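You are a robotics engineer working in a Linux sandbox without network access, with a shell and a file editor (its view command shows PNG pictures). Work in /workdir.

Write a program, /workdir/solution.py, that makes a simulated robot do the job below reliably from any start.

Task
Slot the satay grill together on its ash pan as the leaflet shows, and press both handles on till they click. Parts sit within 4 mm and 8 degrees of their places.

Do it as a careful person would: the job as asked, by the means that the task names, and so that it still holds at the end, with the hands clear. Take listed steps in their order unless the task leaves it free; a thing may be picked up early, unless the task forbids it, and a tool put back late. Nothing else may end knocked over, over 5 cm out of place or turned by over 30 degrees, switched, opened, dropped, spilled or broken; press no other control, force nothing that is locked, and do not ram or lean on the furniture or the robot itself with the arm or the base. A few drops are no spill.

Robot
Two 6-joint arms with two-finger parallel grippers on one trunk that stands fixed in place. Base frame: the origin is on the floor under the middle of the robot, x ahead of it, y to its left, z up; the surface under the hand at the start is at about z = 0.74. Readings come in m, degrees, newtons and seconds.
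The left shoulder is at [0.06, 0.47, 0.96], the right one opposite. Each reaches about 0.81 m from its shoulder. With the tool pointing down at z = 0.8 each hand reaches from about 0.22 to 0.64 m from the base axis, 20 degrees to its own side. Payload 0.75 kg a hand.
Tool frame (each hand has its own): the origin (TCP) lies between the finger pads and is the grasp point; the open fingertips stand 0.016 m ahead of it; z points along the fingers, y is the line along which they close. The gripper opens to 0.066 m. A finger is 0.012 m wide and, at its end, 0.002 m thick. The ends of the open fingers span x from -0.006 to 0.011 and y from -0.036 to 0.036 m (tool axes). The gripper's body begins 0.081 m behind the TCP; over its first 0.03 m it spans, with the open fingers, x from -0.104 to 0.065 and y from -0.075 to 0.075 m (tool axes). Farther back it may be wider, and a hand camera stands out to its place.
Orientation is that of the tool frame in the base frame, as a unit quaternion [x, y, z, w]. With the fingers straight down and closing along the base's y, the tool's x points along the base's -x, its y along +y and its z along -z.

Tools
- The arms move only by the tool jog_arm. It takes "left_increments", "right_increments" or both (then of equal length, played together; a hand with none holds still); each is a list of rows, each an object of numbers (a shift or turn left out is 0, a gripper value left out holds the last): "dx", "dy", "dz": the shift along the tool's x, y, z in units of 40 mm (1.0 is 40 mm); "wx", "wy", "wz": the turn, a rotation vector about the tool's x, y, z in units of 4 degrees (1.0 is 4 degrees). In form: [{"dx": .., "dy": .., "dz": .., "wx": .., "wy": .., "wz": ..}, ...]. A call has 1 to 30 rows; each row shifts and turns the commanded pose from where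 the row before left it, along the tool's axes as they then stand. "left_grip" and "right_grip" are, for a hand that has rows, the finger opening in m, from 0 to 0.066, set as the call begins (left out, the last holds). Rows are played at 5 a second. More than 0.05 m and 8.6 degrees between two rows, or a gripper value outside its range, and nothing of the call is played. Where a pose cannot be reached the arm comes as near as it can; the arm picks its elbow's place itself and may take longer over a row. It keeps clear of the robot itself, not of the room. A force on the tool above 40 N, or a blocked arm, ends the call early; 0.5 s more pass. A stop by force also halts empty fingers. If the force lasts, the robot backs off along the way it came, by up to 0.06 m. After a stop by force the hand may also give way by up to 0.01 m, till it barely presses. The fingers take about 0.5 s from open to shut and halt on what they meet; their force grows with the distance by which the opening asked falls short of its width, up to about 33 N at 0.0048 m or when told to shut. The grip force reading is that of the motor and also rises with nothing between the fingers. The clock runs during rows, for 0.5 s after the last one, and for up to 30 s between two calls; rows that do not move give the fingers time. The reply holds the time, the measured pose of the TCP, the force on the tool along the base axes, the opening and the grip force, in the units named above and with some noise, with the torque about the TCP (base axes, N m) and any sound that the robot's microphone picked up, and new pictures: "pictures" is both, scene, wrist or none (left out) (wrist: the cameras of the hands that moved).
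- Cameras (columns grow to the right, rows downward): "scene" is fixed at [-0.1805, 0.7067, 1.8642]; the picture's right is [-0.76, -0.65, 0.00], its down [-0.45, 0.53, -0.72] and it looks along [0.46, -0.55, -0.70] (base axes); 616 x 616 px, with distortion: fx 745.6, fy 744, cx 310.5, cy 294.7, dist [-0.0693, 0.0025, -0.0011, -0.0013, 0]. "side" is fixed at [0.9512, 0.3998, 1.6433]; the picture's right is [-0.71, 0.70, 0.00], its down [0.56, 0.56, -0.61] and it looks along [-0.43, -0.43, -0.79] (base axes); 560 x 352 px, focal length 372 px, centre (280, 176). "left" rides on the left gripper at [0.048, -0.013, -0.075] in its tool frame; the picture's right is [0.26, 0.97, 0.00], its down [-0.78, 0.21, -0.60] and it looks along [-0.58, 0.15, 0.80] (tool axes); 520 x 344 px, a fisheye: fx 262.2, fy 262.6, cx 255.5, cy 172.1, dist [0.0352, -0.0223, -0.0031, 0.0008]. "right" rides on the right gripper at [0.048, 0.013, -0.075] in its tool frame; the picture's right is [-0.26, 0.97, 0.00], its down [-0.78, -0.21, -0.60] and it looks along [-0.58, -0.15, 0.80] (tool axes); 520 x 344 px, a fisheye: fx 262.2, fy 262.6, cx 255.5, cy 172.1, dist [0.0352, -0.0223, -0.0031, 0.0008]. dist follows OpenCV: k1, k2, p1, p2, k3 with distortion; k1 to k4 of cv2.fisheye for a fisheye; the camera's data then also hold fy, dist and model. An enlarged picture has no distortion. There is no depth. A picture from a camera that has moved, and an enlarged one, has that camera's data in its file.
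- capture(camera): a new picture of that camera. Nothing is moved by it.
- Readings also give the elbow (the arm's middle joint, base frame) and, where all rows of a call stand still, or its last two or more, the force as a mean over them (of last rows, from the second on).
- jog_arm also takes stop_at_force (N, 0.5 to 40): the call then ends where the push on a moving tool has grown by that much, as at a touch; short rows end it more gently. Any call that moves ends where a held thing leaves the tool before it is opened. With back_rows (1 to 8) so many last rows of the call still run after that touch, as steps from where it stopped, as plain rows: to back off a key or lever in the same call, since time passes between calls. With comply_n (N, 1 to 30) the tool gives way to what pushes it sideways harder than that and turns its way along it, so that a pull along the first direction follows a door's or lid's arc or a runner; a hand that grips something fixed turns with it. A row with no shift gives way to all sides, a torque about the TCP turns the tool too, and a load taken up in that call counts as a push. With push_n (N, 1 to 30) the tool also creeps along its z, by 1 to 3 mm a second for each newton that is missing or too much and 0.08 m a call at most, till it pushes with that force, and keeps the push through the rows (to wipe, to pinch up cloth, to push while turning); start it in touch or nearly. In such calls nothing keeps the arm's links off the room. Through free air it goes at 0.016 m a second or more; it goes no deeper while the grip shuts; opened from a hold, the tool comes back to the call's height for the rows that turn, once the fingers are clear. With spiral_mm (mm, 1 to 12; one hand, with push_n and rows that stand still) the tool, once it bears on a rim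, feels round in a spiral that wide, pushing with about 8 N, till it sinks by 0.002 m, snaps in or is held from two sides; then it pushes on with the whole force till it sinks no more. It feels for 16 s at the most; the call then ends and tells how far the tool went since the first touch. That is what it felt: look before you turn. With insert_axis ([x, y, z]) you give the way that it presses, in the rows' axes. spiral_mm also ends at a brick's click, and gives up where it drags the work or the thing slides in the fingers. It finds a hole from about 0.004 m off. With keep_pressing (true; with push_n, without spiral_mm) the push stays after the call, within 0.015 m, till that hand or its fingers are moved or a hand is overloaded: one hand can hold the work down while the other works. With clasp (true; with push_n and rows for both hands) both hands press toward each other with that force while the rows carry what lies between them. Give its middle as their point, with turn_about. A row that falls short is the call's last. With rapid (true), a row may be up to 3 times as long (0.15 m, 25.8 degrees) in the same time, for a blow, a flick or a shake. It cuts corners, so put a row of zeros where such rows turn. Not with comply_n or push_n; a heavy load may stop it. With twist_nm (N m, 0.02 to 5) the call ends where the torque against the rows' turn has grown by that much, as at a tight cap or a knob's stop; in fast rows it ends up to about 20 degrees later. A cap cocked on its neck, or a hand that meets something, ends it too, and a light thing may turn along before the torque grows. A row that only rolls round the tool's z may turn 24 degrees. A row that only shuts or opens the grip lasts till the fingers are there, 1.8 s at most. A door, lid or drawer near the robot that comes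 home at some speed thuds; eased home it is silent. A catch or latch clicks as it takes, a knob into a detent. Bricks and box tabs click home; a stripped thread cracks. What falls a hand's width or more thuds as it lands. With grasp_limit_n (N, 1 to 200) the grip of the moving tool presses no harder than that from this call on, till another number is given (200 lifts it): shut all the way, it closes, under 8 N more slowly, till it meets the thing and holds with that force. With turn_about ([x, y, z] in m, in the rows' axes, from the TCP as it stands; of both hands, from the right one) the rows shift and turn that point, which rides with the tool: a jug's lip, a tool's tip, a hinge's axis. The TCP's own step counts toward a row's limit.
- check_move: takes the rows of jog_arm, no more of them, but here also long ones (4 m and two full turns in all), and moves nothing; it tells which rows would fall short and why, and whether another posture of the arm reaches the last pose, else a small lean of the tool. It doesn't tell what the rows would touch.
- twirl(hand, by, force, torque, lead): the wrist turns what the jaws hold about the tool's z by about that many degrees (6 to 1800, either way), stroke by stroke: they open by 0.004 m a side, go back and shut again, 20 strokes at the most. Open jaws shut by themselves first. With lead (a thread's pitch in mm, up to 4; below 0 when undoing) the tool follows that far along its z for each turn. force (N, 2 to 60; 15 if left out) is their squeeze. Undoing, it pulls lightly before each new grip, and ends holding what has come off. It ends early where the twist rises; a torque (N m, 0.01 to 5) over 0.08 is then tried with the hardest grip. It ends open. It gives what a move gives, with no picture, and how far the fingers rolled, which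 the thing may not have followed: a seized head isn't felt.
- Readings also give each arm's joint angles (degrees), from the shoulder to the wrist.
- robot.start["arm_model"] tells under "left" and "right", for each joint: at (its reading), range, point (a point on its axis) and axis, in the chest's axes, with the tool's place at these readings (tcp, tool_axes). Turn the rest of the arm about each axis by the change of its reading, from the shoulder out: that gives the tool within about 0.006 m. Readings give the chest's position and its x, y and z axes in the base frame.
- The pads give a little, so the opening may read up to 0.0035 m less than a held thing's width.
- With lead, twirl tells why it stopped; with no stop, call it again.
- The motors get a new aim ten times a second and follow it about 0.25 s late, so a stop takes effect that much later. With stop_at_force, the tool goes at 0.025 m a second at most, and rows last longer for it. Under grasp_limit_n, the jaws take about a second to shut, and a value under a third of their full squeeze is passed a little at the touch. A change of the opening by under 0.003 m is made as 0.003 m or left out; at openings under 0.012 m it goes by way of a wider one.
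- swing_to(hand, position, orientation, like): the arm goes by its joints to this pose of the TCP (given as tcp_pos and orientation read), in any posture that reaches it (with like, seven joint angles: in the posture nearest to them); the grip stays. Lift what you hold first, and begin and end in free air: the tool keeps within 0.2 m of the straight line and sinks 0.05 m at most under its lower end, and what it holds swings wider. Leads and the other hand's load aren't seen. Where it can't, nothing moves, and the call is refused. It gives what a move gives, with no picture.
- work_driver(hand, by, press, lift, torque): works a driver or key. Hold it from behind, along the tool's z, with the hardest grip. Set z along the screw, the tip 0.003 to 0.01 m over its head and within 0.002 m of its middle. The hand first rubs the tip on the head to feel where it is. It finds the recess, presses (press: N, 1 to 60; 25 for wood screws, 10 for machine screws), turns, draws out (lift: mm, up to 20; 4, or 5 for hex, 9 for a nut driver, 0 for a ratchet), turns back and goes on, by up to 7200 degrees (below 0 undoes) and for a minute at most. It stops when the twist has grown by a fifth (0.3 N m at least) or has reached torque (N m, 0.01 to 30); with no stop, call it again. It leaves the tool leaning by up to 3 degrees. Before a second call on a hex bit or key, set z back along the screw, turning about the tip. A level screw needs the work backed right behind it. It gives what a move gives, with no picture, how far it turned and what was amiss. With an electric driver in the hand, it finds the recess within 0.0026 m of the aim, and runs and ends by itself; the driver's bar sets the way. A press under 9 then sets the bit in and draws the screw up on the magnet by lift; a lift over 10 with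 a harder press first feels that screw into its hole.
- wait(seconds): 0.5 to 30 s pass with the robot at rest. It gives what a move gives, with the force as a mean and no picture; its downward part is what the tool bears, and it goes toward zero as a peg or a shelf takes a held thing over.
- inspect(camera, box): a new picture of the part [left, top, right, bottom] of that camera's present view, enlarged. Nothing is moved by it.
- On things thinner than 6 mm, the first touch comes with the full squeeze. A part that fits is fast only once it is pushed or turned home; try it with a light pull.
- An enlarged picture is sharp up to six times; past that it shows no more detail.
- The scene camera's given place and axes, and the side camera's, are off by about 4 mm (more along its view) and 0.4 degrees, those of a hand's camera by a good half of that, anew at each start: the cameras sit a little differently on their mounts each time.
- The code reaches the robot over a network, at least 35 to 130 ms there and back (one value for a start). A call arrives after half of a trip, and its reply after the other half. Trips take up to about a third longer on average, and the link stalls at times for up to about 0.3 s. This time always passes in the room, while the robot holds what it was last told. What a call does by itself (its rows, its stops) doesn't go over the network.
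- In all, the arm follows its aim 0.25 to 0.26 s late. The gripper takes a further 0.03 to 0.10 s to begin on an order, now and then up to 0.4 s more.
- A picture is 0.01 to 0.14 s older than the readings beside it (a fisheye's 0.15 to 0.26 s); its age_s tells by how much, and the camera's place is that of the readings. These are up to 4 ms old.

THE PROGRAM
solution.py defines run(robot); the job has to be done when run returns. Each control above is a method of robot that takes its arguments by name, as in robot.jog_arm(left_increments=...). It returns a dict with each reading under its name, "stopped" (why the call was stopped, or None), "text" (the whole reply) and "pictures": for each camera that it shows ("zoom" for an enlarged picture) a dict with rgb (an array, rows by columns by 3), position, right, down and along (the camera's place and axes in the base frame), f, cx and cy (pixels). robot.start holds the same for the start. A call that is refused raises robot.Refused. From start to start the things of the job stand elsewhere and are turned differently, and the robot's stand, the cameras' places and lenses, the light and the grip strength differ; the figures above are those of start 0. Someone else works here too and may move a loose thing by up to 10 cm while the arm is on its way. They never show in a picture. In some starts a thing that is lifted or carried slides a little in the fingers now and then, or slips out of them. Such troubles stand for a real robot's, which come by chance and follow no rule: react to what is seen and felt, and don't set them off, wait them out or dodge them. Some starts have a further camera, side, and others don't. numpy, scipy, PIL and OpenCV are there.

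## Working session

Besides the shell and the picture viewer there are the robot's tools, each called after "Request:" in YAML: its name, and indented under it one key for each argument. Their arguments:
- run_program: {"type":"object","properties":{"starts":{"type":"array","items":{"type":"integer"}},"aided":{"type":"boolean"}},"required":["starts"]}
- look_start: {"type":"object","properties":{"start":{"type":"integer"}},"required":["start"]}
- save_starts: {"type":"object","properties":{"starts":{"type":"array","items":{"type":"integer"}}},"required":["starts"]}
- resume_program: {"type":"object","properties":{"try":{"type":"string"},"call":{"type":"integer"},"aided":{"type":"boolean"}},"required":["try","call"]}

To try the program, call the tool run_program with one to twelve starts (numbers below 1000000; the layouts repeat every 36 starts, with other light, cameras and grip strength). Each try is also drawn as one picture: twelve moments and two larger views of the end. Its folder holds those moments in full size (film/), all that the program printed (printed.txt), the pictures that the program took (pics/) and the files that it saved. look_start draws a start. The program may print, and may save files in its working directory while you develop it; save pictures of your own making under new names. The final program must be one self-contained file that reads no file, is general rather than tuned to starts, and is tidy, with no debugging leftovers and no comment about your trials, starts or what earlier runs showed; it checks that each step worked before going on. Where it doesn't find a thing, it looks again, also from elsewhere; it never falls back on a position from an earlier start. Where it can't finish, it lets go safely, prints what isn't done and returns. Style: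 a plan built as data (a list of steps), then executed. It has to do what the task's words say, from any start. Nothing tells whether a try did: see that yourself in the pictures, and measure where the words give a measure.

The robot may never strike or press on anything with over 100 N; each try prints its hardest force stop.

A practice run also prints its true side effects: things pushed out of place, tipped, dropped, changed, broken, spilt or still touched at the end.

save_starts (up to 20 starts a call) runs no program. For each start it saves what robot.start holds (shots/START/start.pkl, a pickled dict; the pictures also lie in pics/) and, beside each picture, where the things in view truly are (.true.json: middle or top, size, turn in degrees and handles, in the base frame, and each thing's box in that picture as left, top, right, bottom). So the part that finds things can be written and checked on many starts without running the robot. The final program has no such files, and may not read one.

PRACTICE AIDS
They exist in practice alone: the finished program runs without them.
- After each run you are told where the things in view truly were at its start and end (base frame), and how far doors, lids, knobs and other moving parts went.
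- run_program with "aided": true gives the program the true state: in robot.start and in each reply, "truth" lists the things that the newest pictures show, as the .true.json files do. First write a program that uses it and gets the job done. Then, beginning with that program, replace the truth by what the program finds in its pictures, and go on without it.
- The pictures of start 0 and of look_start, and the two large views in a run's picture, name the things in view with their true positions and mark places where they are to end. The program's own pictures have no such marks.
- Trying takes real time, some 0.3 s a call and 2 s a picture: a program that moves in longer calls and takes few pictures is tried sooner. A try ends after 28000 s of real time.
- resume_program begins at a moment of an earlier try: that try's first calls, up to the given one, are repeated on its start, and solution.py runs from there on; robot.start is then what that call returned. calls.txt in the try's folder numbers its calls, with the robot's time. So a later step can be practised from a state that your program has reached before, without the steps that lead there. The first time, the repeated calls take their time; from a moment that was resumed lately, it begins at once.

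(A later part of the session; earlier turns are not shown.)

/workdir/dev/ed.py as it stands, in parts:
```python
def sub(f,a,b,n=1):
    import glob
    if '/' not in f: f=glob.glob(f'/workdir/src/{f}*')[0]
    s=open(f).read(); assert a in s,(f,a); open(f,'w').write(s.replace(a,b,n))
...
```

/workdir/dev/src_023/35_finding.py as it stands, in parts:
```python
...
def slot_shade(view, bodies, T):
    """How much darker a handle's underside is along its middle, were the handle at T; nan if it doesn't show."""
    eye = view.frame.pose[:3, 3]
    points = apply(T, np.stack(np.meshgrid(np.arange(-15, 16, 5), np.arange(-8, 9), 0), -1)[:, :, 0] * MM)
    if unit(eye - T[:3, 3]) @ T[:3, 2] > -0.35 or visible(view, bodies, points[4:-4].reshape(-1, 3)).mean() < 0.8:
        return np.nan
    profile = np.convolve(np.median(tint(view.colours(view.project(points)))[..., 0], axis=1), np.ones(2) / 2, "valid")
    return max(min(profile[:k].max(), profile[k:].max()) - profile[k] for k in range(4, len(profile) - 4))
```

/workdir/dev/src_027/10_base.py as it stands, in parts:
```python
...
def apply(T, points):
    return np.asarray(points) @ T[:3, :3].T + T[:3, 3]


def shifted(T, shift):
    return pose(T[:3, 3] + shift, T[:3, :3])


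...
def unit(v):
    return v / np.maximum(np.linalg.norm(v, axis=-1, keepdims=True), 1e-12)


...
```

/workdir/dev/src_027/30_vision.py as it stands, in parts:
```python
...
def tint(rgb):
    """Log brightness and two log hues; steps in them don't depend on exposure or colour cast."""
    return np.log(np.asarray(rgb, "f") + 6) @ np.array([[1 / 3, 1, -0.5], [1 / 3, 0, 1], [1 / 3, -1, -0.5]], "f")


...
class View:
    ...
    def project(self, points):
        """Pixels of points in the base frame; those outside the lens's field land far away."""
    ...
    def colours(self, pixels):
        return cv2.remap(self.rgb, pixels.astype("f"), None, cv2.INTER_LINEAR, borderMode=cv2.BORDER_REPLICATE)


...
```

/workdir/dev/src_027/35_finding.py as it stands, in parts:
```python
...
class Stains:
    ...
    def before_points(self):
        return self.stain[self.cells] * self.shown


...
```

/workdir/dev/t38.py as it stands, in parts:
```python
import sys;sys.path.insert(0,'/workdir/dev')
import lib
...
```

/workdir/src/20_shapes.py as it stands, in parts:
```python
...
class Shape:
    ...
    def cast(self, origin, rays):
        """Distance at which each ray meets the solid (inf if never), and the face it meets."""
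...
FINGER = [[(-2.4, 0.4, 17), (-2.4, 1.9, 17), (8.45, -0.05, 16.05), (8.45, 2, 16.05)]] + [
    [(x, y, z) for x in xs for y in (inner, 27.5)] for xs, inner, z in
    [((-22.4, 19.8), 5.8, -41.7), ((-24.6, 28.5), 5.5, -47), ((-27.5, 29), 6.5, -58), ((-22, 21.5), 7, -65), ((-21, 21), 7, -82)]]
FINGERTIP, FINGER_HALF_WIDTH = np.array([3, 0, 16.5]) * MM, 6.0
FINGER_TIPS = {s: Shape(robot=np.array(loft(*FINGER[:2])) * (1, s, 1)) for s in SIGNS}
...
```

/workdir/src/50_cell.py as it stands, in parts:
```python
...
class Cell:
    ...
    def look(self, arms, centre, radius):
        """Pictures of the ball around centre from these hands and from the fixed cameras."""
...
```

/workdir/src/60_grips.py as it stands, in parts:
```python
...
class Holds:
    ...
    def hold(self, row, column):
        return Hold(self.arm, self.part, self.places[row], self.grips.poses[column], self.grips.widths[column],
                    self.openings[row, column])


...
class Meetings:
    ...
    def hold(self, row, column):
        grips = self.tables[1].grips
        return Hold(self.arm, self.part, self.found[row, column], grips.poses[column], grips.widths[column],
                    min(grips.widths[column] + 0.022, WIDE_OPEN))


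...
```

```bash
cd /workdir && cat src/30_vision.py src/35_finding.py
```

```text
# ----------------------------------------------------------------------------- seeing

class Frame:
    """A thing, hand or camera: its pose on its parent, and how unsure that is (None: sure)."""

    def __init__(self, local, parent=None, shape=None, doubt=None, kind=None, traced=True):
        self.local, self.parent, self.shape, self.doubt, self.kind = local, parent, shape, doubt, kind
        self.traced = traced
        self.seen, self.match = 0, 0.0

    @property
    def pose(self):
        return self.local if self.parent is None else self.parent.pose @ self.local

    @pose.setter
    def pose(self, T):
        self.local = T if self.parent is None else inverse(self.parent.pose) @ T

    def lineage(self):
        return [self] + ([] if self.parent is None else self.parent.lineage())

    def attach(self, parent):
        self.parent, self.pose = parent, self.pose


def tint(rgb):
    """Log brightness and two log hues; steps in them don't depend on exposure or colour cast."""
    return np.log(np.asarray(rgb, "f") + 6) @ np.array([[1 / 3, 1, -0.5], [1 / 3, 0, 1], [1 / 3, -1, -0.5]], "f")


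UPRIGHT, LEVEL, STRAYS = np.array(list(MATERIALS.values())).transpose(1, 0, 2)
Hits = namedtuple("Hits", "distance body face material normal")
Traces = namedtuple("Traces", "body edge point slope pixel across scale step stray weight")


class View:
    """A picture with its lens and the frame of its camera."""

    def __init__(self, picture, frame):
        self.rgb, self.frame = np.asarray(picture["rgb"], "f"), frame
        self.focal = np.array([picture["f"], picture.get("fy", picture["f"])])
        self.centre = np.array([picture["cx"], picture["cy"]]) - 0.5
        self.dist = np.array(picture.get("dist", np.zeros(5)), float)
        self.fisheye = picture.get("model") == "fisheye"
        self.size = np.array(self.rgb.shape[1::-1])
        self.blinds, self.seen, self.match = [], 0, 0.0

    def frozen(self, moving, doubt):
        """This view as it stays valid after the camera and the moving bodies have gone elsewhere."""
        view = copy.copy(self)
        view.frame = Frame(self.frame.pose, doubt=doubt)
        view.blinds = [Frame(body.pose, shape=body.shape, traced=False) for body in moving]
        return view

    def project(self, points):
        """Pixels of points in the base frame; those outside the lens's field land far away."""
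        x, y, z = np.moveaxis(apply(inverse(self.frame.pose), points), -1, 0)
        k, r = self.dist, np.hypot(x, y) + 1e-12
        angle = np.arctan2(r, z)
        if self.fisheye:
            grow = angle * np.polyval([*k[::-1], 1], angle ** 2) / r
            u, v = x * grow, y * grow
        else:
            x, y = x / np.maximum(z, 1e-6), y / np.maximum(z, 1e-6)
            r2 = x * x + y * y
            grow = np.polyval([k[4], k[1], k[0], 1], r2)
            u = x * grow + 2 * k[2] * x * y + k[3] * (r2 + 2 * x * x)
            v = y * grow + 2 * k[3] * x * y + k[2] * (r2 + 2 * y * y)
        return np.where((angle < 1.04)[..., None], np.stack([u, v], -1) * self.focal + self.centre, -1e4)

    def rays(self, pixels):
        lens = np.array([[self.focal[0], 0, self.centre[0]], [0, self.focal[1], self.centre[1]], [0, 0, 1]])
        undo = cv2.fisheye.undistortPoints if self.fisheye else cv2.undistortPoints
        flat = undo(np.array(pixels, float).reshape(-1, 1, 2), lens, self.dist).reshape(-1, 2)
        return unit(np.c_[flat, np.ones(len(flat))]) @ self.frame.pose[:3, :3].T

    def shows(self, pixels, margin=0):
        return np.all((pixels >= margin) & (pixels <= self.size - 1 - margin), -1)

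    def colours(self, pixels):
        return cv2.remap(self.rgb, pixels.astype("f"), None, cv2.INTER_LINEAR, borderMode=cv2.BORDER_REPLICATE)


def cast(bodies, origin, rays):
    """What each ray meets first."""
    n = len(rays)
    hits = Hits(np.full(n, np.inf), np.full(n, -1), np.zeros(n, int), np.zeros(n, int), np.tile(Z, (n, 1)))
    for k, body in enumerate(bodies):
        T = body.pose
        distance, face = body.shape.cast((origin - T[:3, 3]) @ T[:3, :3], rays @ T[:3, :3])
        new = np.flatnonzero(distance < hits.distance)
        hits.distance[new], hits.body[new], hits.face[new] = distance[new], k, face[new]
        hits.material[new] = body.shape.material[face[new] // 6]
        hits.normal[new] = body.shape.normal.reshape(-1, 3)[face[new]] @ T[:3, :3].T
    return hits


def visible(view, bodies, points):
    """Which of these points a view shows, with nothing in front of them."""
    eye = view.frame.pose[:3, 3]
    hits = cast(bodies + view.blinds, eye, unit(points - eye))
    return view.shows(view.project(points), 12) & (hits.distance > np.linalg.norm(points - eye, axis=1) - 6 * MM)


def outline(view, body, spacing):
    """Points on the edges of a body that face the camera, about spacing pixels apart."""
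    shape, T, eye = body.shape, body.pose, view.frame.pose[:3, 3]
    facing = np.einsum("nij,nj->ni", shape.sides, apply(inverse(T), eye) - shape.point) > 0
    k = np.flatnonzero(facing.any(1))
    point = apply(T, shape.point[k])
    pixel = view.project(point)
    along = view.project(point + shape.step[k] @ T[:3, :3].T) - pixel
    pitch = np.linalg.norm(along, axis=1) + 1e-6
    keep = view.shows(pixel, 5) & (shape.index[k] % np.ceil(spacing / pitch) == 0) & (shape.room[k] * pitch > 1.8)
    return shape.edge[k[keep]], point[keep], pixel[keep], unit(along[keep])[:, ::-1] * (1, -1)


def trace(view, bodies, wanted, spacing=7):
    """The model's edges that should show in a view, with the step in colour to expect at each."""
    eye = view.frame.pose[:3, 3]
    outlines = [outline(view, body, spacing) for body in wanted]
    body = np.repeat([bodies.index(b) for b in wanted], [len(o[0]) for o in outlines])
    if not len(body):
        return None
    edge, point, pixel, across = map(np.concatenate, zip(*outlines))
    probes = pixel[:, None] + across[:, None] * np.array([-3, -0.8, 0.8, 3])[:, None]
    hits = Hits(*(a.reshape(len(body), 4, *a.shape[1:]) for a in cast(bodies + view.blinds, eye, view.rays(probes))))
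    distance = np.linalg.norm(point - eye, axis=1)
    scale = view.focal[0] / distance
    ahead = (distance[:, None] - hits.distance[:, 1:3]) / (1.5 * MM + 4 / scale)[:, None]
    own = hits.body[:, 1:3] == body[:, None]
    visible = (own & (ahead > -4)).any(1) & (ahead < np.where(own, 2, 1)).all(1)
    tints = UPRIGHT[hits.material] + np.maximum(hits.normal[..., 2:], 0) * (LEVEL - UPRIGHT)[hits.material]
    step = tints[:, 2] - tints[:, 1]
    stray = np.hypot(STRAYS[hits.material[:, 1]], STRAYS[hits.material[:, 2]])
    crease = hits.material[:, 1] == hits.material[:, 2]
    stray[crease] *= 0.7
    strength = np.linalg.norm(step, axis=1)
    clutter = np.linalg.norm(tints[:, [0, 3]] - tints[:, 1:3], axis=2).max(1)
    weight = np.where(crease, 0.4, 1.0) * np.where(clutter > 0.1, 0.4, 1.0)
    keep = visible & (strength > 0.13) & (clutter < 0.7 * strength)
    slope = np.stack([((view.project(point + 1e-5 * a) - pixel) * across).sum(1) / 1e-5 for a in (X, Y, Z)], 1)
    traces = Traces(body, edge + 1000 * body, point, slope, pixel, across, scale, step, stray, weight)
    return Traces(*(a[keep] for a in traces)) if keep.any() else None


def search(view, traces, reach, count=5):
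    """For each traced point, the likeliest edges in the picture across it: offsets and merits."""
    offsets = np.arange(-int(reach.max()) - 3, int(reach.max()) + 4)
    line = traces.pixel[:, None] + traces.across[:, None] * offsets[:, None]
    along = traces.across[:, None, ::-1] * (1, -1)
    profile = sum(view.colours(line + t * along) for t in (-1.3, 0, 1.3)) / 3
    slope = np.linalg.norm(profile[:, 2:] - profile[:, :-2], axis=2)
    before, here, after = slope[:, :-2], slope[:, 1:-1], slope[:, 2:]
    place = offsets[2:-2] + 0.5 * (after - before) / np.maximum(2 * here - before - after, 1e-6)
    tints = tint(profile)
    step = tints[:, 4:] - tints[:, :-4]
    place += 0.2 * np.clip(step[..., 0], -1.5, 1.5)
    expected = 0.9 * traces.step[:, None]
    misfit = ((step - expected) ** 2 / (traces.stray[:, None] ** 2 + (0.2 * expected) ** 2)).sum(2)
    size = np.linalg.norm(step, axis=2) / np.maximum(0.12, 0.3 * np.linalg.norm(expected, axis=2))
    merit = np.exp(-0.3 * misfit) * size ** 4 / (1 + size ** 4) * here ** 2 / (here ** 2 + 36)
    merit *= (here > before) & (here >= after) & (np.abs(place) <= reach[:, None]) & view.shows(line[:, 2:-2], 2)
    tops = np.argsort(-merit, 1)[:, :count]
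    merit = np.take_along_axis(merit, tops, 1)
    return np.where(merit > 0, np.take_along_axis(place, tops, 1), 0), merit


class Evidence:
    """Edges found near the model's in some views, and how these shift as the free frames move."""

    def __init__(self, views, bodies, free, covariance, wanted):
        self.bodies, columns = bodies, []
        for number, view in enumerate(views):
            riders = view.frame.lineage()
            signs = np.array([[int(f in b.lineage()) - int(f in riders) for f in free] for b in bodies])
            moving = [b for b, s in zip(bodies, signs) if b in wanted and s.any()]
            traces = trace(view, bodies, moving) if moving else None
            if traces is None:
                continue
            J = np.hstack([signs[traces.body, k, None] * np.c_[
                traces.slope @ T[:3, :3], np.cross(traces.point - T[:3, 3], traces.slope) @ T[:3, :3]]
                for k, T in enumerate(f.pose for f in free)])
            noise = np.hypot(0.45, 0.2 * MM * traces.scale)
            reach = np.minimum(3 * np.sqrt(((J @ covariance) * J).sum(1)) + 2 + 3 * noise, 70)
            _, group, size = np.unique(traces.edge, return_inverse=True, return_counts=True)
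            weight = traces.weight / (1 + size[group] / 6)
            columns.append((J, *search(view, traces, reach), noise, weight, traces.body, np.full(len(J), number)))
        if not columns:
            columns = [(np.zeros((0, 6 * len(free))), *np.zeros((2, 0, 5)), *np.zeros((4, 0)))]
        self.J, self.offset, self.merit, self.noise, self.weight, self.body, self.view = \
            map(np.concatenate, zip(*columns))

    def support(self, motion, blur):
        miss = self.offset - (self.J @ motion)[:, None]
        return self.merit * np.exp(-0.5 * miss ** 2 / (2 * self.noise ** 2 + blur ** 2)[:, None])

    def settle(self, motion, centre, information, blurs):
        """Climb from a motion to the nearest best one. Gives its score, it, and its information."""
        for blur in blurs:
            support = 12 * self.support(motion, blur)
            share = support / (1 + support.sum(1, keepdims=True))
            weight = self.weight / (self.noise ** 2 + blur ** 2)
            total = information + (self.J.T * (weight * share.sum(1))) @ self.J
            motion = np.linalg.solve(total, information @ centre + self.J.T @ (weight * (share * self.offset).sum(1)))
        score = self.weight @ np.log1p(12 * self.support(motion, blurs[-1]).max(1))
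        return score - 0.5 * (motion - centre) @ information @ (motion - centre), motion, total

    def agreement(self, motion, chosen):
        """How much edge should show among the chosen points, and the share of it that does."""
        weight = self.weight[chosen]
        found = np.minimum(self.support(motion, 0.5)[chosen].max(1) / 0.25, 1)
        return weight.sum(), float(weight @ found / max(weight.sum(), 1e-6))


def fit(views, bodies, free, wanted=None, guesses=12, rounds=3):
    """Move the free frames, within their doubt, till the edges of the wanted bodies match the views."""
    wanted = [b for b in (bodies if wanted is None else wanted) if b.traced]
    origins = [f.local for f in free]
    prior = block_diag(*(f.doubt for f in free))
    information, covariance = np.linalg.inv(prior), prior
    random = np.random.default_rng(0)
    for stage in range(rounds):
        evidence = Evidence(views, bodies, free, covariance, wanted)
        centre = np.concatenate([untwist(inverse(f.local) @ T) for f, T in zip(free, origins)])
        sway = np.sqrt(np.median(np.r_[((evidence.J @ covariance) * evidence.J).sum(1), 1]))
        starts = [(np.zeros(len(centre)), min(sway, 12))]
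        if stage == 0:
            draws = random.standard_normal((guesses, len(centre))) @ np.linalg.cholesky(prior).T
            starts += [(draw, min(sway / 2, 8)) for draw in draws]
        tries = [evidence.settle(start, centre, information, np.geomspace(max(blur, 1), 0.7, 8))
                 for start, blur in starts]
        score, motion, total = evidence.settle(max(tries, key=lambda t: t[0])[1], centre, information, [0.5, 0, 0])
        for frame, part in zip(free, motion.reshape(-1, 6)):
            frame.local = frame.local @ twist(part)
        posterior = np.linalg.inv(total)
        covariance = 2 * posterior + 0.01 * prior
        if np.abs(evidence.J @ motion).max(initial=0) < 4:
            break
    for k, frame in enumerate(free):
        frame.doubt = posterior[6 * k:6 * k + 6, 6 * k:6 * k + 6]
    for body in wanted:
        body.seen, body.match = evidence.agreement(motion, evidence.body == bodies.index(body))
    for k, view in enumerate(views):
        view.seen, view.match = evidence.agreement(motion, evidence.view == k)
    return score


def refit(views, bodies, part, starts, **effort):
    """Fit a part from each of some starts, given as a bonus, a pose on its parent and a doubt; keep the best outcome."""
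    found = []
    for bonus, part.local, part.doubt in starts:
        found.append((bonus + fit(views, bodies, [part], [part], **effort), (part.local, part.seen, part.match)))
    part.local, part.seen, part.match = best(found)


def camera_pose(picture):
    axes = np.array([picture["right"], picture["down"], picture["along"]]).T
    return pose(picture["position"], Rotation.from_matrix(axes).as_matrix())


# ---------------------------------------------------------------------------- finding

def likeness(tints, material):
    """Log likelihood that these colours, taken beside the board's, are those of a material."""
    stray = STRAYS[material]
    span, miss = (LEVEL - UPRIGHT)[material] / stray, (tints - UPRIGHT[material]) / stray
    share = np.clip((miss * span).sum(-1) / np.maximum((span * span).sum(-1), 1e-6), 0, 1)
    return -3.5 * np.log1p(((miss - share[..., None] * span) ** 2).sum(-1) / 4) - np.log(stray).sum(-1)


class Stains:
    """For each cell of a view, how much more it looks like a material than like what should be there.

    For a slender part, any streak on the bare board or table counts as well.
    """

    CELL = 3

    def __init__(self, view, things, material, slender, points):
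        self.eye, self.grid = view.frame.pose[:3, 3], view.size // self.CELL
        columns, rows = self.grid * self.CELL
        cells = cv2.resize(view.rgb[:rows, :columns], tuple(self.grid), interpolation=cv2.INTER_AREA)
        tints = tint(cells).reshape(-1, 3)
        self.rays = view.rays((np.indices(self.grid).T.reshape(-1, 2) + 0.5) * self.CELL - 0.5)
        hits = cast(things + view.blinds, self.eye, self.rays)
        names = np.array(list(MATERIALS))[hits.material]
        ground = np.isin(names, ("board", "table")) & (hits.normal[:, 2] > 0.9)
        if ground.any():
            casts = tints[ground] - LEVEL[hits.material[ground]]
            tints -= np.median(casts[casts[:, 0] >= np.quantile(casts[:, 0], 0.3)], axis=0)
        self.stain = (np.clip(likeness(tints, material) - likeness(tints, hits.material), -2, 2) / 2).astype("f")
        if slender:
            radius = round(0.013 * view.focal[0] / np.linalg.norm(self.eye - points.mean(0)) / self.CELL)
            streaks = (tint(cells) - tint(cv2.medianBlur(cells.astype("B"), 2 * radius + 1))) / (0.15, 0.08, 0.04)
            self.stain = np.maximum(self.stain, np.minimum(np.linalg.norm(streaks, axis=2).ravel() * ground - 1, 0.7))
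        depth = np.where(self.grown(np.isin(names, ("robot", "paper", "unknown")), 5), 0, hits.distance)
        self.cells, self.shown = np.zeros(len(points), "i"), np.zeros(len(points), bool)
        for some in np.array_split(np.arange(len(points)), 40):
            pixels = view.project(points[some])
            shown = view.shows(pixels, self.CELL) & (ground.sum() > 500)
            self.cells[some] = np.where(shown, ((pixels + 0.5) // self.CELL) @ (1, self.grid[0]), 0)
            self.shown[some] = shown & (np.linalg.norm(points[some] - self.eye, axis=1) < depth[self.cells[some]] + MM)

    def grown(self, mask, cells):
        return cv2.dilate(mask.astype("B").reshape(self.grid[::-1]), np.ones((cells, cells))).ravel() > 0

    def explain(self, part):
        """Wipe out the stain that a part accounts for."""
        self.stain[self.grown(cast([part], self.eye, self.rays).body == 0, 3)] = -0.2

    def before_points(self):
        return self.stain[self.cells] * self.shown


def level_doubt(T, sideways, yaw, height=0.1, tilt=0.2):
    """Doubt about a thing at T that may have slid and turned on what it rests on."""
    return carried(spread((sideways, sideways, height), (tilt, tilt, yaw)), pose(axes=T[:3, :3]))


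def settle(part, things):
    """Let a part come to rest on the things under it, if that moves it only a little. Tells whether so."""
    shape, T = part.shape, part.pose
    for _ in range(3):
        points, middle = apply(T, shape.point[::2]), apply(T, shape.middle)
        floor = np.full(len(points), BOARD_TOP + TABLE.high[2])
        for thing in things:
            if thing is not part and thing.traced:
                heights = np.arange(-12, 9)[:, None] * MM + np.round(points[:, 2], 3)
                probes = apply(inverse(thing.pose), points * (1, 1, 0) + (heights - 0.5 * MM)[..., None] * Z)
                inside = thing.shape.outside_box(probes) < 0
                inside[inside] = thing.shape.outside(probes[inside]).min(1, initial=1) < 0
                floor = np.maximum(floor, (heights * inside).max(0))
        lifts = np.c_[np.ones(len(points)), np.cross(points - middle, Z)[:, :2]]
        rise, *tip = linprog([1, 0, 0], -lifts, points[:, 2] - floor, bounds=[(-1, 1)] + [(-0.3, 0.3)] * 2).x
        T = pose(middle) @ twist([0, 0, rise, *tip, 0]) @ pose(-middle) @ T
    near = np.linalg.norm(apply(T, shape.box) - apply(part.pose, shape.box), axis=1).mean() < 5.5 * MM
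    if near:
        part.local = part.local @ inverse(part.pose) @ T
    return near


def falls(part, things, count):
    """So many poses in which a falling part may meet these things, from straight down to wide of that."""
    shakes = np.random.default_rng(0).normal(0, (0.026, 0.026, 0, 0.4, 0.4, 0.3), (count, 6))
    for shake in shakes * np.sqrt(np.linspace(0, 1, count))[:, None]:
        T = shifted(part.shape.spun(part.pose, twist(shake * (0, 0, 0, 1, 1, 1))), shake[:3])
        above = T[:3, 3] + 20 * Z
        rays = apply(T, part.shape.point[::2]) - above
        yield shifted(T, -(cast(things, above, unit(rays)).distance - np.linalg.norm(rays, axis=1)).min(initial=0.4) * Z)


class Hunt:
    """A search for parts of one kind in a box: first by their colour in all views, then by their edges."""

    VOXEL = 3 * MM

    def __init__(self, kind, views, things, low, high):
        self.kind, self.shape, self.views, self.things, self.low = kind, SHAPES[kind], views, list(things), low
        self.size = np.ceil((high - low) / self.VOXEL).astype(int)
        self.points = low.astype("f") + np.indices(self.size, "f").reshape(3, -1).T * self.VOXEL
        self.random, self.filling = np.random.default_rng(0), self.shape.filling(60) - self.shape.middle
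        self.stains = [Stains(view, things, self.shape.material[0], kind == "bar", self.points) for view in views]
        self.penalty = np.zeros(len(self.points), "f")
        for thing in things:
            if thing.shape in (BOARD, TABLE):
                corners = apply(thing.pose, thing.shape.corners[0])
                self.penalty[((self.points > corners.min(0) - Z) & (self.points < corners.max(0) - MM)).all(1)] = 1

    def merits(self, clue, places, turns):
        cells = np.rint((self.filling @ turns.as_matrix().swapaxes(1, 2) + (places - self.low)[:, None]) / self.VOXEL)
        inside = ((cells >= 0) & (cells < self.size)).all(-1)
        clues = clue[np.ravel_multi_index(cells.astype(int).T, self.size, mode="clip").T]
        return np.where(inside, clues, -0.5).mean(1)

    def guess(self):
        """The best pose by colour that a round of random trials comes to, and its merit."""
        clue = (sum(s.before_points() for s in self.stains) - 0.2) / (sum(s.shown for s in self.stains) + 0.5) - self.penalty
        random, odds = self.random, np.maximum(clue, 0) ** 3 + 1e-9
        faces = Rotation.from_euler("x", 90 * random.choice(4, (6000, 1), p=(0.4, 0.25, 0.1, 0.25)), degrees=True)
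        turns = Rotation.from_euler("z", random.uniform(0, 2 * np.pi, (6000, 1))) * faces
        turns = Rotation.from_rotvec(random.normal(0, 0.5, (6000, 3)) * (random.random((6000, 1)) < 0.3)) * turns
        places = random.choice(self.points, 6000, p=odds / odds.sum()) - turns.apply(random.choice(self.filling, 6000))
        for scale, keep in zip(np.geomspace(1, 0.08, 14), np.geomspace(150, 1, 14).round().astype(int)):
            merits = self.merits(clue, places, turns) - 0.15 * np.arccos(np.abs(turns.as_matrix()[:, 2]).max(1).clip(0, 1))
            broods = merits.reshape(-1, 25)
            fittest = (broods.argmax(1) + 25 * np.arange(len(broods)))[np.argsort(-broods.max(1))[:keep]].repeat(25)
            shake = random.normal(0, scale, (len(fittest), 6)) * (np.arange(len(fittest)) % 25 > 0)[:, None]
            places = places[fittest] + shake[:, :3] * (8 * MM, 8 * MM, 4 * MM)
            turns = Rotation.from_rotvec(shake[:, 3:] * (0.1, 0.1, 0.25)) * turns[fittest]
        return pose(places[0], turns[0].as_matrix()) @ pose(-self.shape.middle), merits.max()

    def match(self, part):
        """Fit a part to the views; these may give a little."""
        views = [view.frozen(view.blinds, view.frame.doubt) for view in self.views
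                 if view.shows(view.project(part.pose[:3, 3]), -40)]
        return fit(views, self.things + [part], [part] + [view.frame for view in views], [part], guesses=20, rounds=4)

    def trial(self, T):
        """Fit a part from this pose. It scores the less, the less it could lie like that."""
        part = Frame(T, shape=self.shape, doubt=spread(3, 4), kind=self.kind)
        score = 0.6 * self.match(part)
        if settle(part, self.things):
            part.doubt = level_doubt(part.pose, 2, 2)
            score = self.match(part)
        body = apply(part.pose, self.filling + self.shape.middle)
        buried = max(np.mean(t.shape.outside(apply(inverse(t.pose), body)).min(1) < -MM) for t in self.things)
        return score * (buried < 0.15 and clearance([part], self.things) < 4 * MM), part

    def best_trial(self, T):
        return max((self.trial(self.shape.spun(T, move)) for move in ALIKE[self.kind]), key=lambda trial: trial[0])

    def next(self, look_at):
        """The likeliest part that is not yet known, or None if the guess does not hold. A doubtful one gets a closer look."""
        T, merit = self.guess()
        tried = [self.shape.outside_box(apply(inverse(T), some)) < 4 * MM for some in np.array_split(self.points, 40)]
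        self.penalty[np.concatenate(tried)] += 0.3
        if merit < 0.15:
            return None
        if self.kind in SMALL:
            T = self.shape.spun(T, turned(X, -np.arctan2(T[2, 1], T[2, 2]) / DEG))
        score, part = self.best_trial(T)
        log('  hunt', self.kind, round(merit, 2), [round(score)], round(part.seen), round(part.match, 2), apply(part.pose, self.shape.middle) / MM)
        if score > 10 and part.match > 0.45 and (score < 45 or part.match < 0.75):
            self.views.append(look_at(apply(part.pose, self.shape.box)))
            score, part = self.best_trial(part.pose)
            log('  closer', [round(score)], round(part.seen), round(part.match, 2), apply(part.pose, self.shape.middle) / MM)
        if score < 30 or part.match < (0.5 if score > 120 else 0.62):
            return None
        for stains in self.stains:
            stains.explain(part)
        self.things.append(part)
        return part


def slot_shades(views, bodies, T):
    """How much darker a handle's underside is along its middle, were the handle at T, in the views that show it."""
    points, shades = apply(T, np.stack(np.meshgrid(np.arange(-15, 16, 5), np.arange(-8, 9), 0), -1)[:, :, 0] * MM), []
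    for view in views:
        facing = unit((view.frame.pose - T)[:3, 3]) @ T[:3, 2] < -0.35
        if facing and visible(view, bodies, points[4:-4].reshape(-1, 3)).mean() > 0.8:
            profile = np.convolve(np.median(tint(view.colours(view.project(points)))[..., 0], axis=1), np.ones(2) / 2, "valid")
            shades.append(max(min(profile[:k].max(), profile[k:].max()) - profile[k] for k in range(4, len(profile) - 4)))
    return shades
```

```bash
cd /workdir && cp -r src dev/src_028pre && cat > /tmp/e1.py <<'EOF'
import sys; sys.path.insert(0,'/workdir/dev')
from ed import *
sub('20','''    [(x, y, z) for x in xs for y in (inner, 27.5)] for xs, inner, z in
    [((-22.4, 19.8), 5.8, -41.7), ((-24.6, 28.5), 5.5, -47), ((-27.5, 29), 6.5, -58), ((-22, 21.5), 7, -65), ((-21, 21), 7, -82)]]''',
'''    [(x, y, z) for x in xs for y in (inner, 27.5)]
    for xs, inner, z in [((-22.4, 19.8), 5.8, -41.7), ((-24.6, 28.5), 5.5, -47), ((-27.5, 29), 6.5, -58),
                         ((-22, 21.5), 7, -65), ((-21, 21), 7, -82)]]''')
sub('30','''    """Fit a part from each of some starts, given as a bonus, a pose on its parent and a doubt; keep the best outcome."""''',
'''    """Fit a part from some starts, each a bonus, a pose on its parent and a doubt, and keep the best outcome."""''')
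sub('30','''    visible = (own & (ahead > -4)).any(1)''','''    in_sight = (own & (ahead > -4)).any(1)''')
sub('30','''    keep = visible & (strength''','''    keep = in_sight & (strength''')
sub('35','''        yield shifted(T, -(cast(things, above, unit(rays)).distance - np.linalg.norm(rays, axis=1)).min(initial=0.4) * Z)''',
'''        depths = cast(things, above, unit(rays)).distance - np.linalg.norm(rays, axis=1)
        yield shifted(T, -depths.min(initial=0.4) * Z)''')
sub('35','''        clue = (sum(s.before_points() for s in self.stains) - 0.2) / (sum(s.shown for s in self.stains) + 0.5) - self.penalty
''','''        stain, shown = sum(s.before_points() for s in self.stains), sum(s.shown for s in self.stains)
        clue = (stain - 0.2) / (shown + 0.5) - self.penalty
''')
sub('35','''            merits = self.merits(clue, places, turns) - 0.15 * np.arccos(np.abs(turns.as_matrix()[:, 2]).max(1).clip(0, 1))
''','''            tilts = np.arccos(np.abs(turns.as_matrix()[:, 2]).max(1).clip(0, 1))
            merits = self.merits(clue, places, turns) - 0.15 * tilts
''')
sub('35','''"""The likeliest part that is not yet known, or None if the guess does not hold. A doubtful one gets a closer look."""''',
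'''"""The likeliest part that is not yet known, or None. A doubtful one gets a closer look."""''')
sub('35','''    points, shades = apply(T, np.stack(np.meshgrid(np.arange(-15, 16, 5), np.arange(-8, 9), 0), -1)[:, :, 0] * MM), []
''','''    points = apply(T, np.stack(np.meshgrid(np.arange(-15, 16, 5), np.arange(-8, 9), 0), -1)[:, :, 0] * MM)
    shades = []
''')
sub('35','''            profile = np.convolve(np.median(tint(view.colours(view.project(points)))[..., 0], axis=1), np.ones(2) / 2, "valid")
            shades.append(max(min(profile[:k].max(), profile[k:].max()) - profile[k] for k in range(4, len(profile) - 4)))
''','''            light = np.median(tint(view.colours(view.project(points)))[..., 0], axis=1)
            light = np.convolve(light, np.ones(2) / 2, "valid")
            shades.append(max(min(light[:k].max(), light[k:].max()) - light[k] for k in range(4, len(light) - 4)))
''')
EOF
python3 /tmp/e1.py; awk 'length>120 && !/^ *(if .*: )?log\(/ {print FILENAME": "FNR": "length}' src/[123]*.py; cat src/40_arm.py
```

```text
# ------------------------------------------------------------------------------- arms

UPPER_ARM_END, FOREARM_LENGTH, HAND_LENGTH = np.array([0.0595, 0, 0.3]), 0.3, 0.1997
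JOINT_RANGE = np.array([(-60, 110), (-60, 70), (20, 160), (-150, 150), (10, 123), (-172, 172)])
FULL_REACH, EASY_REACH, WIDE_OPEN = 0.603, 0.56, 0.066
RESTING = np.array([15.0, -10, 100, 0, 85, 15])
GIVE = np.array([0, 0.3, 0.2, 0.6, 0.6, 0.6])  # degrees for each newton metre
# With the elbow straighter than this, the friction of shoulder and elbow reads as a force that
# stops the arm if they turn against each other. So there they are always urged the same way.
STRAIGHT_ELBOW, URGE = 55, np.array([0, -0.2, 0.4, 0, -0.2, 0])
SINKING = np.array([0, 10.4, 5.2, 0, 0, 0]) * MM  # of the wrist for each degree, at full stretch


class Servo:
    """Learns by how much each soft joint stays behind its command, from friction and from weight.

    The state is: the error of the commanded pose, the friction, a drifting rest and the give
    under a load (six numbers each), the arm's own sag (four), and how the shoulder's friction
    grows with what it bears.
    """

    def __init__(self):
        self.state = np.r_[np.zeros(6), 0.15, 1.15, 0.4, 0.17, 0.22, 0.17, np.zeros(6), GIVE, 2.8, 2.5, 1.1, 1.0, 0.085]
        self.doubt = block_diag(spread((2, 2, 10), (1, 1, 0.2)), np.diag(np.r_[
            0.04, 0.15, 0.08, 0.05, 0.05, 0.05, np.full(6, 0.05), 0, 0.08, 0.1, 0.3, 0.3, 0.3, 0.5, 1.5, 0.5, 2.0, 0.025] ** 2))

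    @staticmethod
    def terms(q, ways, load):
        """The matrix that gives command minus angle from the state, for joints that move these ways."""
        slant = np.sin(np.cumsum([q[1] + 11, q[2] - 11, q[4] * np.cos(q[3] * DEG)]) * DEG) * (-0.3, -0.3, -0.1)
        sag = np.zeros((6, 4))
        sag[[1, 1, 2, 4], range(4)] = slant[0] + slant[1], slant[2], slant[1], slant[2]
        binding = np.eye(6)[1] * ways * (abs(slant @ (19, 13, 7) + load[1]) - 7)
        return np.c_[np.zeros((6, 6)), np.diag(ways), np.eye(6), np.diag(load), sag, binding]

    def unsettle(self, degrees):
        self.doubt[12:18, 12:18] += np.diag(np.square(degrees * np.array([0.5, 2, 1, 1, 1, 1])))

    def lose_command(self):
        self.doubt[:6], self.doubt[:, :6] = 0, 0
        self.doubt[:6, :6] = spread((2.5, 2.5, 6), 0.5)

    def learn(self, terms, lead, aim):
        """Take in a measured lead, given how the joints follow the aim; gives the correction of the command."""
        noise = aim @ spread(0.6, 0.16) @ aim.T + 0.06 ** 2 * np.eye(len(lead))
        gain = self.doubt @ terms.T @ np.linalg.inv(terms @ self.doubt @ terms.T + noise)
        self.state += gain @ (lead - terms @ self.state)
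        self.doubt -= gain @ terms @ self.doubt
        correction = twist(self.state[:6])
        self.state[:6] = 0
        return correction


class Arm:
    """One arm: its kinematics, their calibration by its camera, and its moves."""

    def __init__(self, robot, name):
        self.robot, self.name, self.side = robot, name, 1 if name == "left" else -1
        start = robot.start
        self.shoulder = np.add(start["chest position"], start["arm_model"][name]["point"][1]).round(3)
        self.errors, self.sightings, self.trim, self.failures = np.zeros(18), [], None, []
        self.error_prior = block_diag(np.diag(np.square([1.3, 0.6, 0.8, 3.5, 2, 2.5])), spread((12, 12, 5), 0.3), spread(0.7, 0.2))
        self.error_doubt = self.error_prior
        self.hand = Frame(pose(), shape=PALM, traced=False)
        self.tips = [Frame(pose(), self.hand, FINGER_TIPS[s]) for s in SIGNS]
        self.gripper = [self.hand] + self.tips + [Frame(pose(), tip, FINGER_ROOTS[s], traced=False)
                                                  for s, tip in zip(SIGNS, self.tips)]
        self.links = [Frame(pose(), shape=shape, traced=False) for shape in (UPPER_ARM, FOREARM)]
        self.held, self.held_width, self.servo, self.still, self.heard_click = None, 0, Servo(), True, False
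        self.read(start)
        self.command = self.chain(self.joints)[-1]
        self.anchor = pose(self.command[:3, 3])
        self.camera = Frame(inverse(self.command) @ camera_pose(start["pictures"][name]), self.hand)

    # Kinematics, as the motors have them and as they truly are.

    def chain(self, q):
        upper = turn(Z, -self.side * q[0]) @ turn(Y, q[1])
        lower = upper @ turn(Y, q[2]) @ turn(Z, -self.side * q[3])
        hand = lower @ turn(Y, q[4]) @ turn(Z, -self.side * q[5])
        elbow = self.shoulder + upper @ UPPER_ARM_END
        tcp = elbow + FOREARM_LENGTH * lower[:, 2] + HAND_LENGTH * hand[:, 2]
        return pose(self.shoulder, upper), pose(elbow, lower), pose(tcp, hand)

    def solve(self, T):
        """Joint angles for one pose of the tool, or for a stack of them."""
        x, y, z = (T[..., :3, 3] - HAND_LENGTH * T[..., :3, 2] - self.shoulder).T
        a, b, c = np.linalg.norm(UPPER_ARM_END), FOREARM_LENGTH, np.sqrt(x * x + y * y + z * z)
        crook = np.arctan2(UPPER_ARM_END[0], UPPER_ARM_END[2])
        rise, bend = np.arccos(np.clip([(a * a + c * c - b * b) / (2 * a * c), (c * c - a * a - b * b) / (2 * a * b)], -1, 1))
        heading, pitch = np.arctan2(y, x), np.arccos(z / c) - rise
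        forearm = Rotation.from_euler("ZY", np.stack([heading, pitch + bend], -1)).as_matrix()
        u, v, w = (forearm.swapaxes(-1, -2) @ T[..., :3, :3]).T
        return np.stack([-self.side * heading, pitch - crook, bend + crook, -self.side * np.arctan2(w[1], w[0]),
                         np.arccos(np.clip(w[2], -1, 1)), -self.side * np.arctan2(v[2], -u[2])], -1) / DEG

    def swung(self, q, shoulder, elbow):
        """These joint angles with the shoulder and the elbow turned on, and the hand pointing as before."""
        before, after = (self.chain(angles)[-1] for angles in (q, q + np.array([0, shoulder, elbow, 0, 0, 0])))
        return self.solve(shifted(before, apply(after, -HAND_LENGTH * Z) - apply(before, -HAND_LENGTH * Z)))

    def bent(self, q):
        """These joint angles, with the hand drawn nearer if the elbow is too straight."""
        more = STRAIGHT_ELBOW + 2 - q[2]
        return self.swung(q, -more / 2, more) if more > 1 else q

    def stand(self, errors):
        return pose(self.shoulder) @ twist(errors[6:12]) @ pose(-self.shoulder)

    def modelled(self, q, errors):
        return self.stand(errors) @ self.chain(q + errors[:6])[-1] @ twist(errors[12:])

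    def trimmed(self, T):
        return T if self.trim is None else self.trim @ T

    def motor_pose(self, T):
        return inverse(self.trimmed(self.stand(self.errors))) @ T @ inverse(twist(self.errors[12:]))

    def joints_for(self, T):
        return self.solve(self.motor_pose(T)) - self.errors[:6]

    def stretch(self, T):
        """Distance from the shoulder to the wrist with the tool at T."""
        T = self.motor_pose(T)
        return np.linalg.norm(T[..., :3, 3] - HAND_LENGTH * T[..., :3, 2] - self.shoulder, axis=-1)

    def leant_to(self, T, stretch, most):
        """The pose T, turned by so many degrees at the most, so that the arm's stretch comes near to this."""
        reach = unit(apply(T, -HAND_LENGTH * Z) - self.shoulder)
        axis = np.cross(T[:3, 2], reach)
        angle = (self.stretch(T) - stretch) / (HAND_LENGTH * np.linalg.norm(axis) + MM) / DEG
        return pose(T[:3, 3], turn(unit(axis), np.clip(angle, -most, most)) @ T[:3, :3])

    def strain(self, T):
        """How awkward it is to hold the tool at T; inf where the arm cannot.

        Near full stretch the joints' friction reads as a large force, which stops the arm.
        """
        stretch, q = self.stretch(T), self.joints_for(T)
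        room = np.minimum(q - JOINT_RANGE[:, 0], JOINT_RANGE[:, 1] - q).min(-1)
        strain = (np.maximum([(stretch - EASY_REACH) / 0.014, (stretch - 0.58) / 0.0045, (18 - room) / 9], 0) ** 3).sum(0)
        return np.where((stretch > FULL_REACH - 3 * MM) | (room < 2), np.inf, strain)

    def aversion(self, tools):
        """What each of these poses of the tool costs for having gone wrong more than once."""
        count = sum((np.linalg.norm((tools - T)[:, :3, 3], axis=1) < 0.025) & (np.linalg.norm((tools - T)[:, :3, :3], axis=(1, 2)) < 0.4)
                    for T in self.failures)
        return 5 * count * (count - 1)

    def posture(self, q, opening):
        """Set the arm's frames to these joint angles and this opening of the fingers."""
        for link, T in zip(self.links, self.chain(q + self.errors[:6])):
            link.local = self.stand(self.errors) @ T
        self.hand.local = self.trimmed(self.modelled(q, self.errors))
        for s, tip in zip(SIGNS, self.tips):
            tip.local = pose(Y * s * opening / 2)

    def sensitivity(self, q):
        back = inverse(self.modelled(q, self.errors))
        moves = np.array([back @ self.modelled(q, self.errors + 1e-6 * e) for e in np.eye(len(self.errors))])
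        return moves[:, [0, 1, 2, 2, 0, 1], [3, 3, 3, 1, 2, 0]].T / 1e-6

    def doubt(self):
        J = self.sensitivity(self.joints)
        return J @ self.error_doubt @ J.T + spread(0.8, 0.15)

    def seat_camera(self, shots):
        """Learn how the camera sits on the hand from the fingers' outlines in some shots."""
        camera, told, found = self.camera, self.camera.local, []
        for q, opening, view in shots:
            self.posture(q, opening)
            camera.local, camera.doubt = told, spread((2.5, 2.5, 5), 0.25)
            found.append((fit([view], self.gripper, [camera], guesses=150, rounds=5), camera.local))
        camera.local, camera.doubt = best(found), spread(1, 0.25)
        for q, opening, view in shots * 2:
            self.posture(q, opening)
            camera.doubt = camera.doubt + spread(0.1, 0.005)
            fit([view], self.gripper, [camera])
        log('mount', self.name, camera.local[:3, 3] / MM, [round(v.match, 2) for _, _, v in shots])

    def calibrate(self):
        """Take the hand's pose as it was just seen, and fit the arm's errors to all such sightings."""
        self.sightings = self.sightings[:10] + self.sightings[10:][-25:] + [(self.joints, self.hand.local, self.hand.doubt)]
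        for _ in range(3 if len(self.sightings) < 6 else 1):
            total = np.linalg.inv(self.error_prior)
            pull = -total @ self.errors
            for q, seen, doubt in self.sightings:
                J, miss = self.sensitivity(q), untwist(inverse(self.modelled(q, self.errors)) @ seen)
                weight = np.linalg.inv(doubt + spread(0.5, 0.08))
                if len(self.sightings) >= 6:
                    weight /= np.sqrt(1 + miss @ weight @ miss / 12)
                total, pull = total + J.T @ weight @ J, pull + J.T @ weight @ miss
            self.error_doubt = np.linalg.inv(total)
            self.errors = self.errors + self.error_doubt @ pull

    def believe_sighting(self):
        """Let small moves from here on start from the hand's pose as it was just seen."""
        self.trim = self.hand.local @ inverse(self.modelled(self.joints, self.errors))

    # Readings and moves.

    def read(self, reply):
        """Take the joint angles from a reply, sharpened by the tool's pose, which is read more finely."""
        q = np.delete(reply[self.name + "_joint angles"], 2).astype(float)
        told = pose(reply[self.name + "_tcp_pos"], Rotation.from_quat(reply[self.name + "_orientation"]).as_matrix())
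        back = inverse(self.chain(q)[-1])
        J = np.array([untwist(back @ self.chain(q + 0.01 * e)[-1]) / 0.01 for e in np.eye(6)]).T
        weight = np.linalg.inv(spread(0.12, 0.04))
        self.joints = q + np.linalg.solve(J.T @ weight @ J + np.eye(6) / 0.035 ** 2, J.T @ weight @ untwist(back @ told))
        self.opening, self.reply = reply[self.name + "_width"], reply
        self.posture(self.joints, self.opening)

    def send(self, commands, **options):
        """Play commanded joint angles, one for each row. Tells whether the robot stopped short."""
        rows, poses = [], [self.command]
        for q in commands:
            start, goal = poses[-1], self.chain(q)[-1]
            count = int(max(np.divide(gap(start, goal), (0.048, 8.3)))) + 1
            for k in range(count):
                poses.append(blend(start, goal, (k + 1) / count))
                step = untwist(inverse(poses[-2]) @ poses[-1]) / np.repeat([0.04, 4 * DEG], 3)
                rows.append(dict(zip(("dx", "dy", "dz", "wx", "wy", "wz"), step.round(7).tolist())))
        if "grip" in options:
            options[self.name + "_grip"] = float(options.pop("grip"))
        for first in range(0, len(rows), 30):
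            self.read(self.robot.jog_arm(**{self.name + "_increments": rows[first:first + 30]}, **options))
            self.command, self.still = poses[-1], False
            self.heard_click |= bool(re.search("heard:.*(snap|click)", self.reply["text"]))
            log_reply(self)
            stopped = self.reply["stopped"] or "out of reach" in self.reply["text"]
            if stopped:
                self.command = self.chain(self.joints + 0.8 * self.lead(self.joints))[-1]
                self.anchor = pose(self.command[:3, 3])
                self.servo.lose_command()
                break
        if self.held and self.opening < 0.4 * self.held_width:
            raise Trouble(f"the {self.held.kind} slipped out of the {self.name} hand")
        return bool(stopped)

    def levers(self, q, point):
        """The torques with which the joints make a point of the tool push with one newton along each axis."""
        upper, lower, hand = self.chain(q)
        axes = [-self.side * Z, upper[:3, 1], upper[:3, 1], -self.side * lower[:3, 2], lower[:3, 1], -self.side * hand[:3, 2]]
        pivots = [self.shoulder] * 2 + [lower[:3, 3]] + [apply(hand, -HAND_LENGTH * Z)] * 3
        return np.cross(axes, apply(hand, point) - pivots)

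    def terms(self, q, ways):
        """The servo model's terms, with the load that the hand holds."""
        part = self.held
        load = self.levers(q, apply(part.local, part.shape.middle)) @ Z * WEIGHTS[part.kind] if part else np.zeros(6)
        return self.servo.terms(q, ways, load)

    def lead(self, q, ways=0):
        """By how much the command has to be ahead of joints that move these ways."""
        return self.terms(q, ways * np.ones(6)) @ self.servo.state

    def tacked(self, start, path):
        """The path, changed so that near full stretch shoulder and elbow take turns, first the one that lifts."""
        def crossing(step):
            change = step[1] - step[0]
            return np.sign(change[2]) * (change[1] * change[2] < -1e-9 and min(step[0][2], step[1][2]) < STRAIGHT_ELBOW)

        for crossed, steps in itertools.groupby(zip([start, *path], path), crossing):
            (first, *_), rows = zip(*steps)
            top = np.minimum(first, rows[-1])
            up, down = (first - top) @ SINKING, (rows[-1] - top) @ SINKING
            if crossed and min(up, down) > 2 * MM:
                between = first + (rows[-1] - first) * up / (up + down)
                top = self.swung(between, *(top - between)[1:3])
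                distance = gap(self.chain(first)[-1], self.chain(rows[-1])[-1])[0]
                pace = np.clip(distance / len(rows), 4 * MM, (up + down) / len(rows))
                rows = [a + (b - a) * share for a, b, way in ((first, top, up), (top, rows[-1], down)) for share in eased(way / pace)]
            yield from rows

    def follow(self, path, free=True, **options):
        """Run through joint angles, one set for each row, leading each joint by what it stays behind.

        In free air, the outcome teaches the servo model.
        """
        before, path, commands, ways, sinking = self.joints, list(self.tacked(self.joints, path)), [], np.zeros(6), 0
        for q, last in zip(path, [before, *path]):
            ways = np.clip(ways + (q - last) / (0.05, 0.04, 0.1, 0.15, 0.15, 0.2), -1, 1)
            sinking = np.clip(sinking + (q - last) @ SINKING / (0.4 * MM), -1, 1)
            if q[2] < STRAIGHT_ELBOW:
                ways[1:3], q = sinking, q + sinking * URGE
            commands.append(q + self.lead(q, ways))
        stopped = self.send(commands + commands[-1:], **options)
        self.servo.unsettle(0.01 + 0.008 * np.sqrt(np.abs(self.joints - before)))
        if free and not stopped:
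            terms, commanded = self.terms(self.joints, ways), self.solve(self.command)
            nudges = np.array([twist(e) for e in np.eye(6) * 1e-5])
            terms[:, :6] = (commanded - self.solve(self.anchor @ nudges @ inverse(self.anchor) @ self.command)).T / 1e-5
            aim = (commanded - self.solve(self.command @ nudges)).T / 1e-5
            moved = self.joints - before
            telling = (np.abs(ways) == 1) & ((np.abs(moved) > 0.1) | ((path[-1] - self.joints) * ways > 0.06))
            telling[1:3] &= path[-1][2] >= STRAIGHT_ELBOW or moved[1:3] * sinking > 0.1
            correction = self.servo.learn(terms[telling], (commanded - self.joints)[telling], aim[telling])
            self.command = self.anchor @ correction @ inverse(self.anchor) @ self.command
        return stopped

    def rest(self, rows=1, **options):
        """Command the joints to where they are, so that they neither creep nor push."""
        q = self.joints + 0.5 * URGE * (self.joints[2] < STRAIGHT_ELBOW)
        self.send([q + self.lead(q)] * rows, **options)
        self.still = True

    def push(self, T, direction, forces):
        """Push along a direction with the fingertips at T, with one of these forces in each row."""
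        q = self.joints_for(T)
        ways = np.clip((q - self.joints_for(shifted(T, -3 * MM * direction))) / 0.1, -1, 1)
        give = GIVE * (self.levers(q, FINGERTIP) @ direction)
        return self.send(q + self.lead(q, ways) + np.outer(forces, give))

    def line(self, goal, pace, start=None):
        """Joint angles along the straight way to a pose, at about pace metres a row."""
        start = self.hand.pose if start is None else start
        distance, angle = gap(start, goal)
        return [self.joints_for(blend(start, goal, share)) for share in eased(max(distance, angle / 200) / pace)]


def eased(rows):
    """Shares of a way for a move of about so many rows that starts and ends gently."""
    count = int(np.ceil(rows + min(rows, 2)))
    speed = np.minimum(np.minimum(np.arange(count) + 1, (count - 0.6 - np.arange(count)) * 0.8), 2)
    return np.cumsum(speed) / speed.sum() if count else np.ones(1)


def clearance(movers, others, enough=0.03):
    """The least distance between two sets of bodies, looked at up to enough."""
    least = enough
    others = [(b.shape, b.pose) for b in others]
    boxes = np.array([apply(T, shape.box) for shape, T in others])
    lows, highs = boxes.min(1), boxes.max(1)
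    for mover in movers:
        T = mover.pose
        box = apply(T, mover.shape.box)
        for k in np.flatnonzero(np.maximum(lows - box.max(0), box.min(0) - highs).max(1) < least):
            between = inverse(others[k][1]) @ T
            for one, other, M in ((mover.shape, others[k][0], between), (others[k][0], mover.shape, inverse(between))):
                points = apply(M, one.skin)
                points = points[((points > other.low - enough) & (points < other.high + enough)).all(1)]
                least = min(least, other.outside(points).min(initial=enough))
    return least
```

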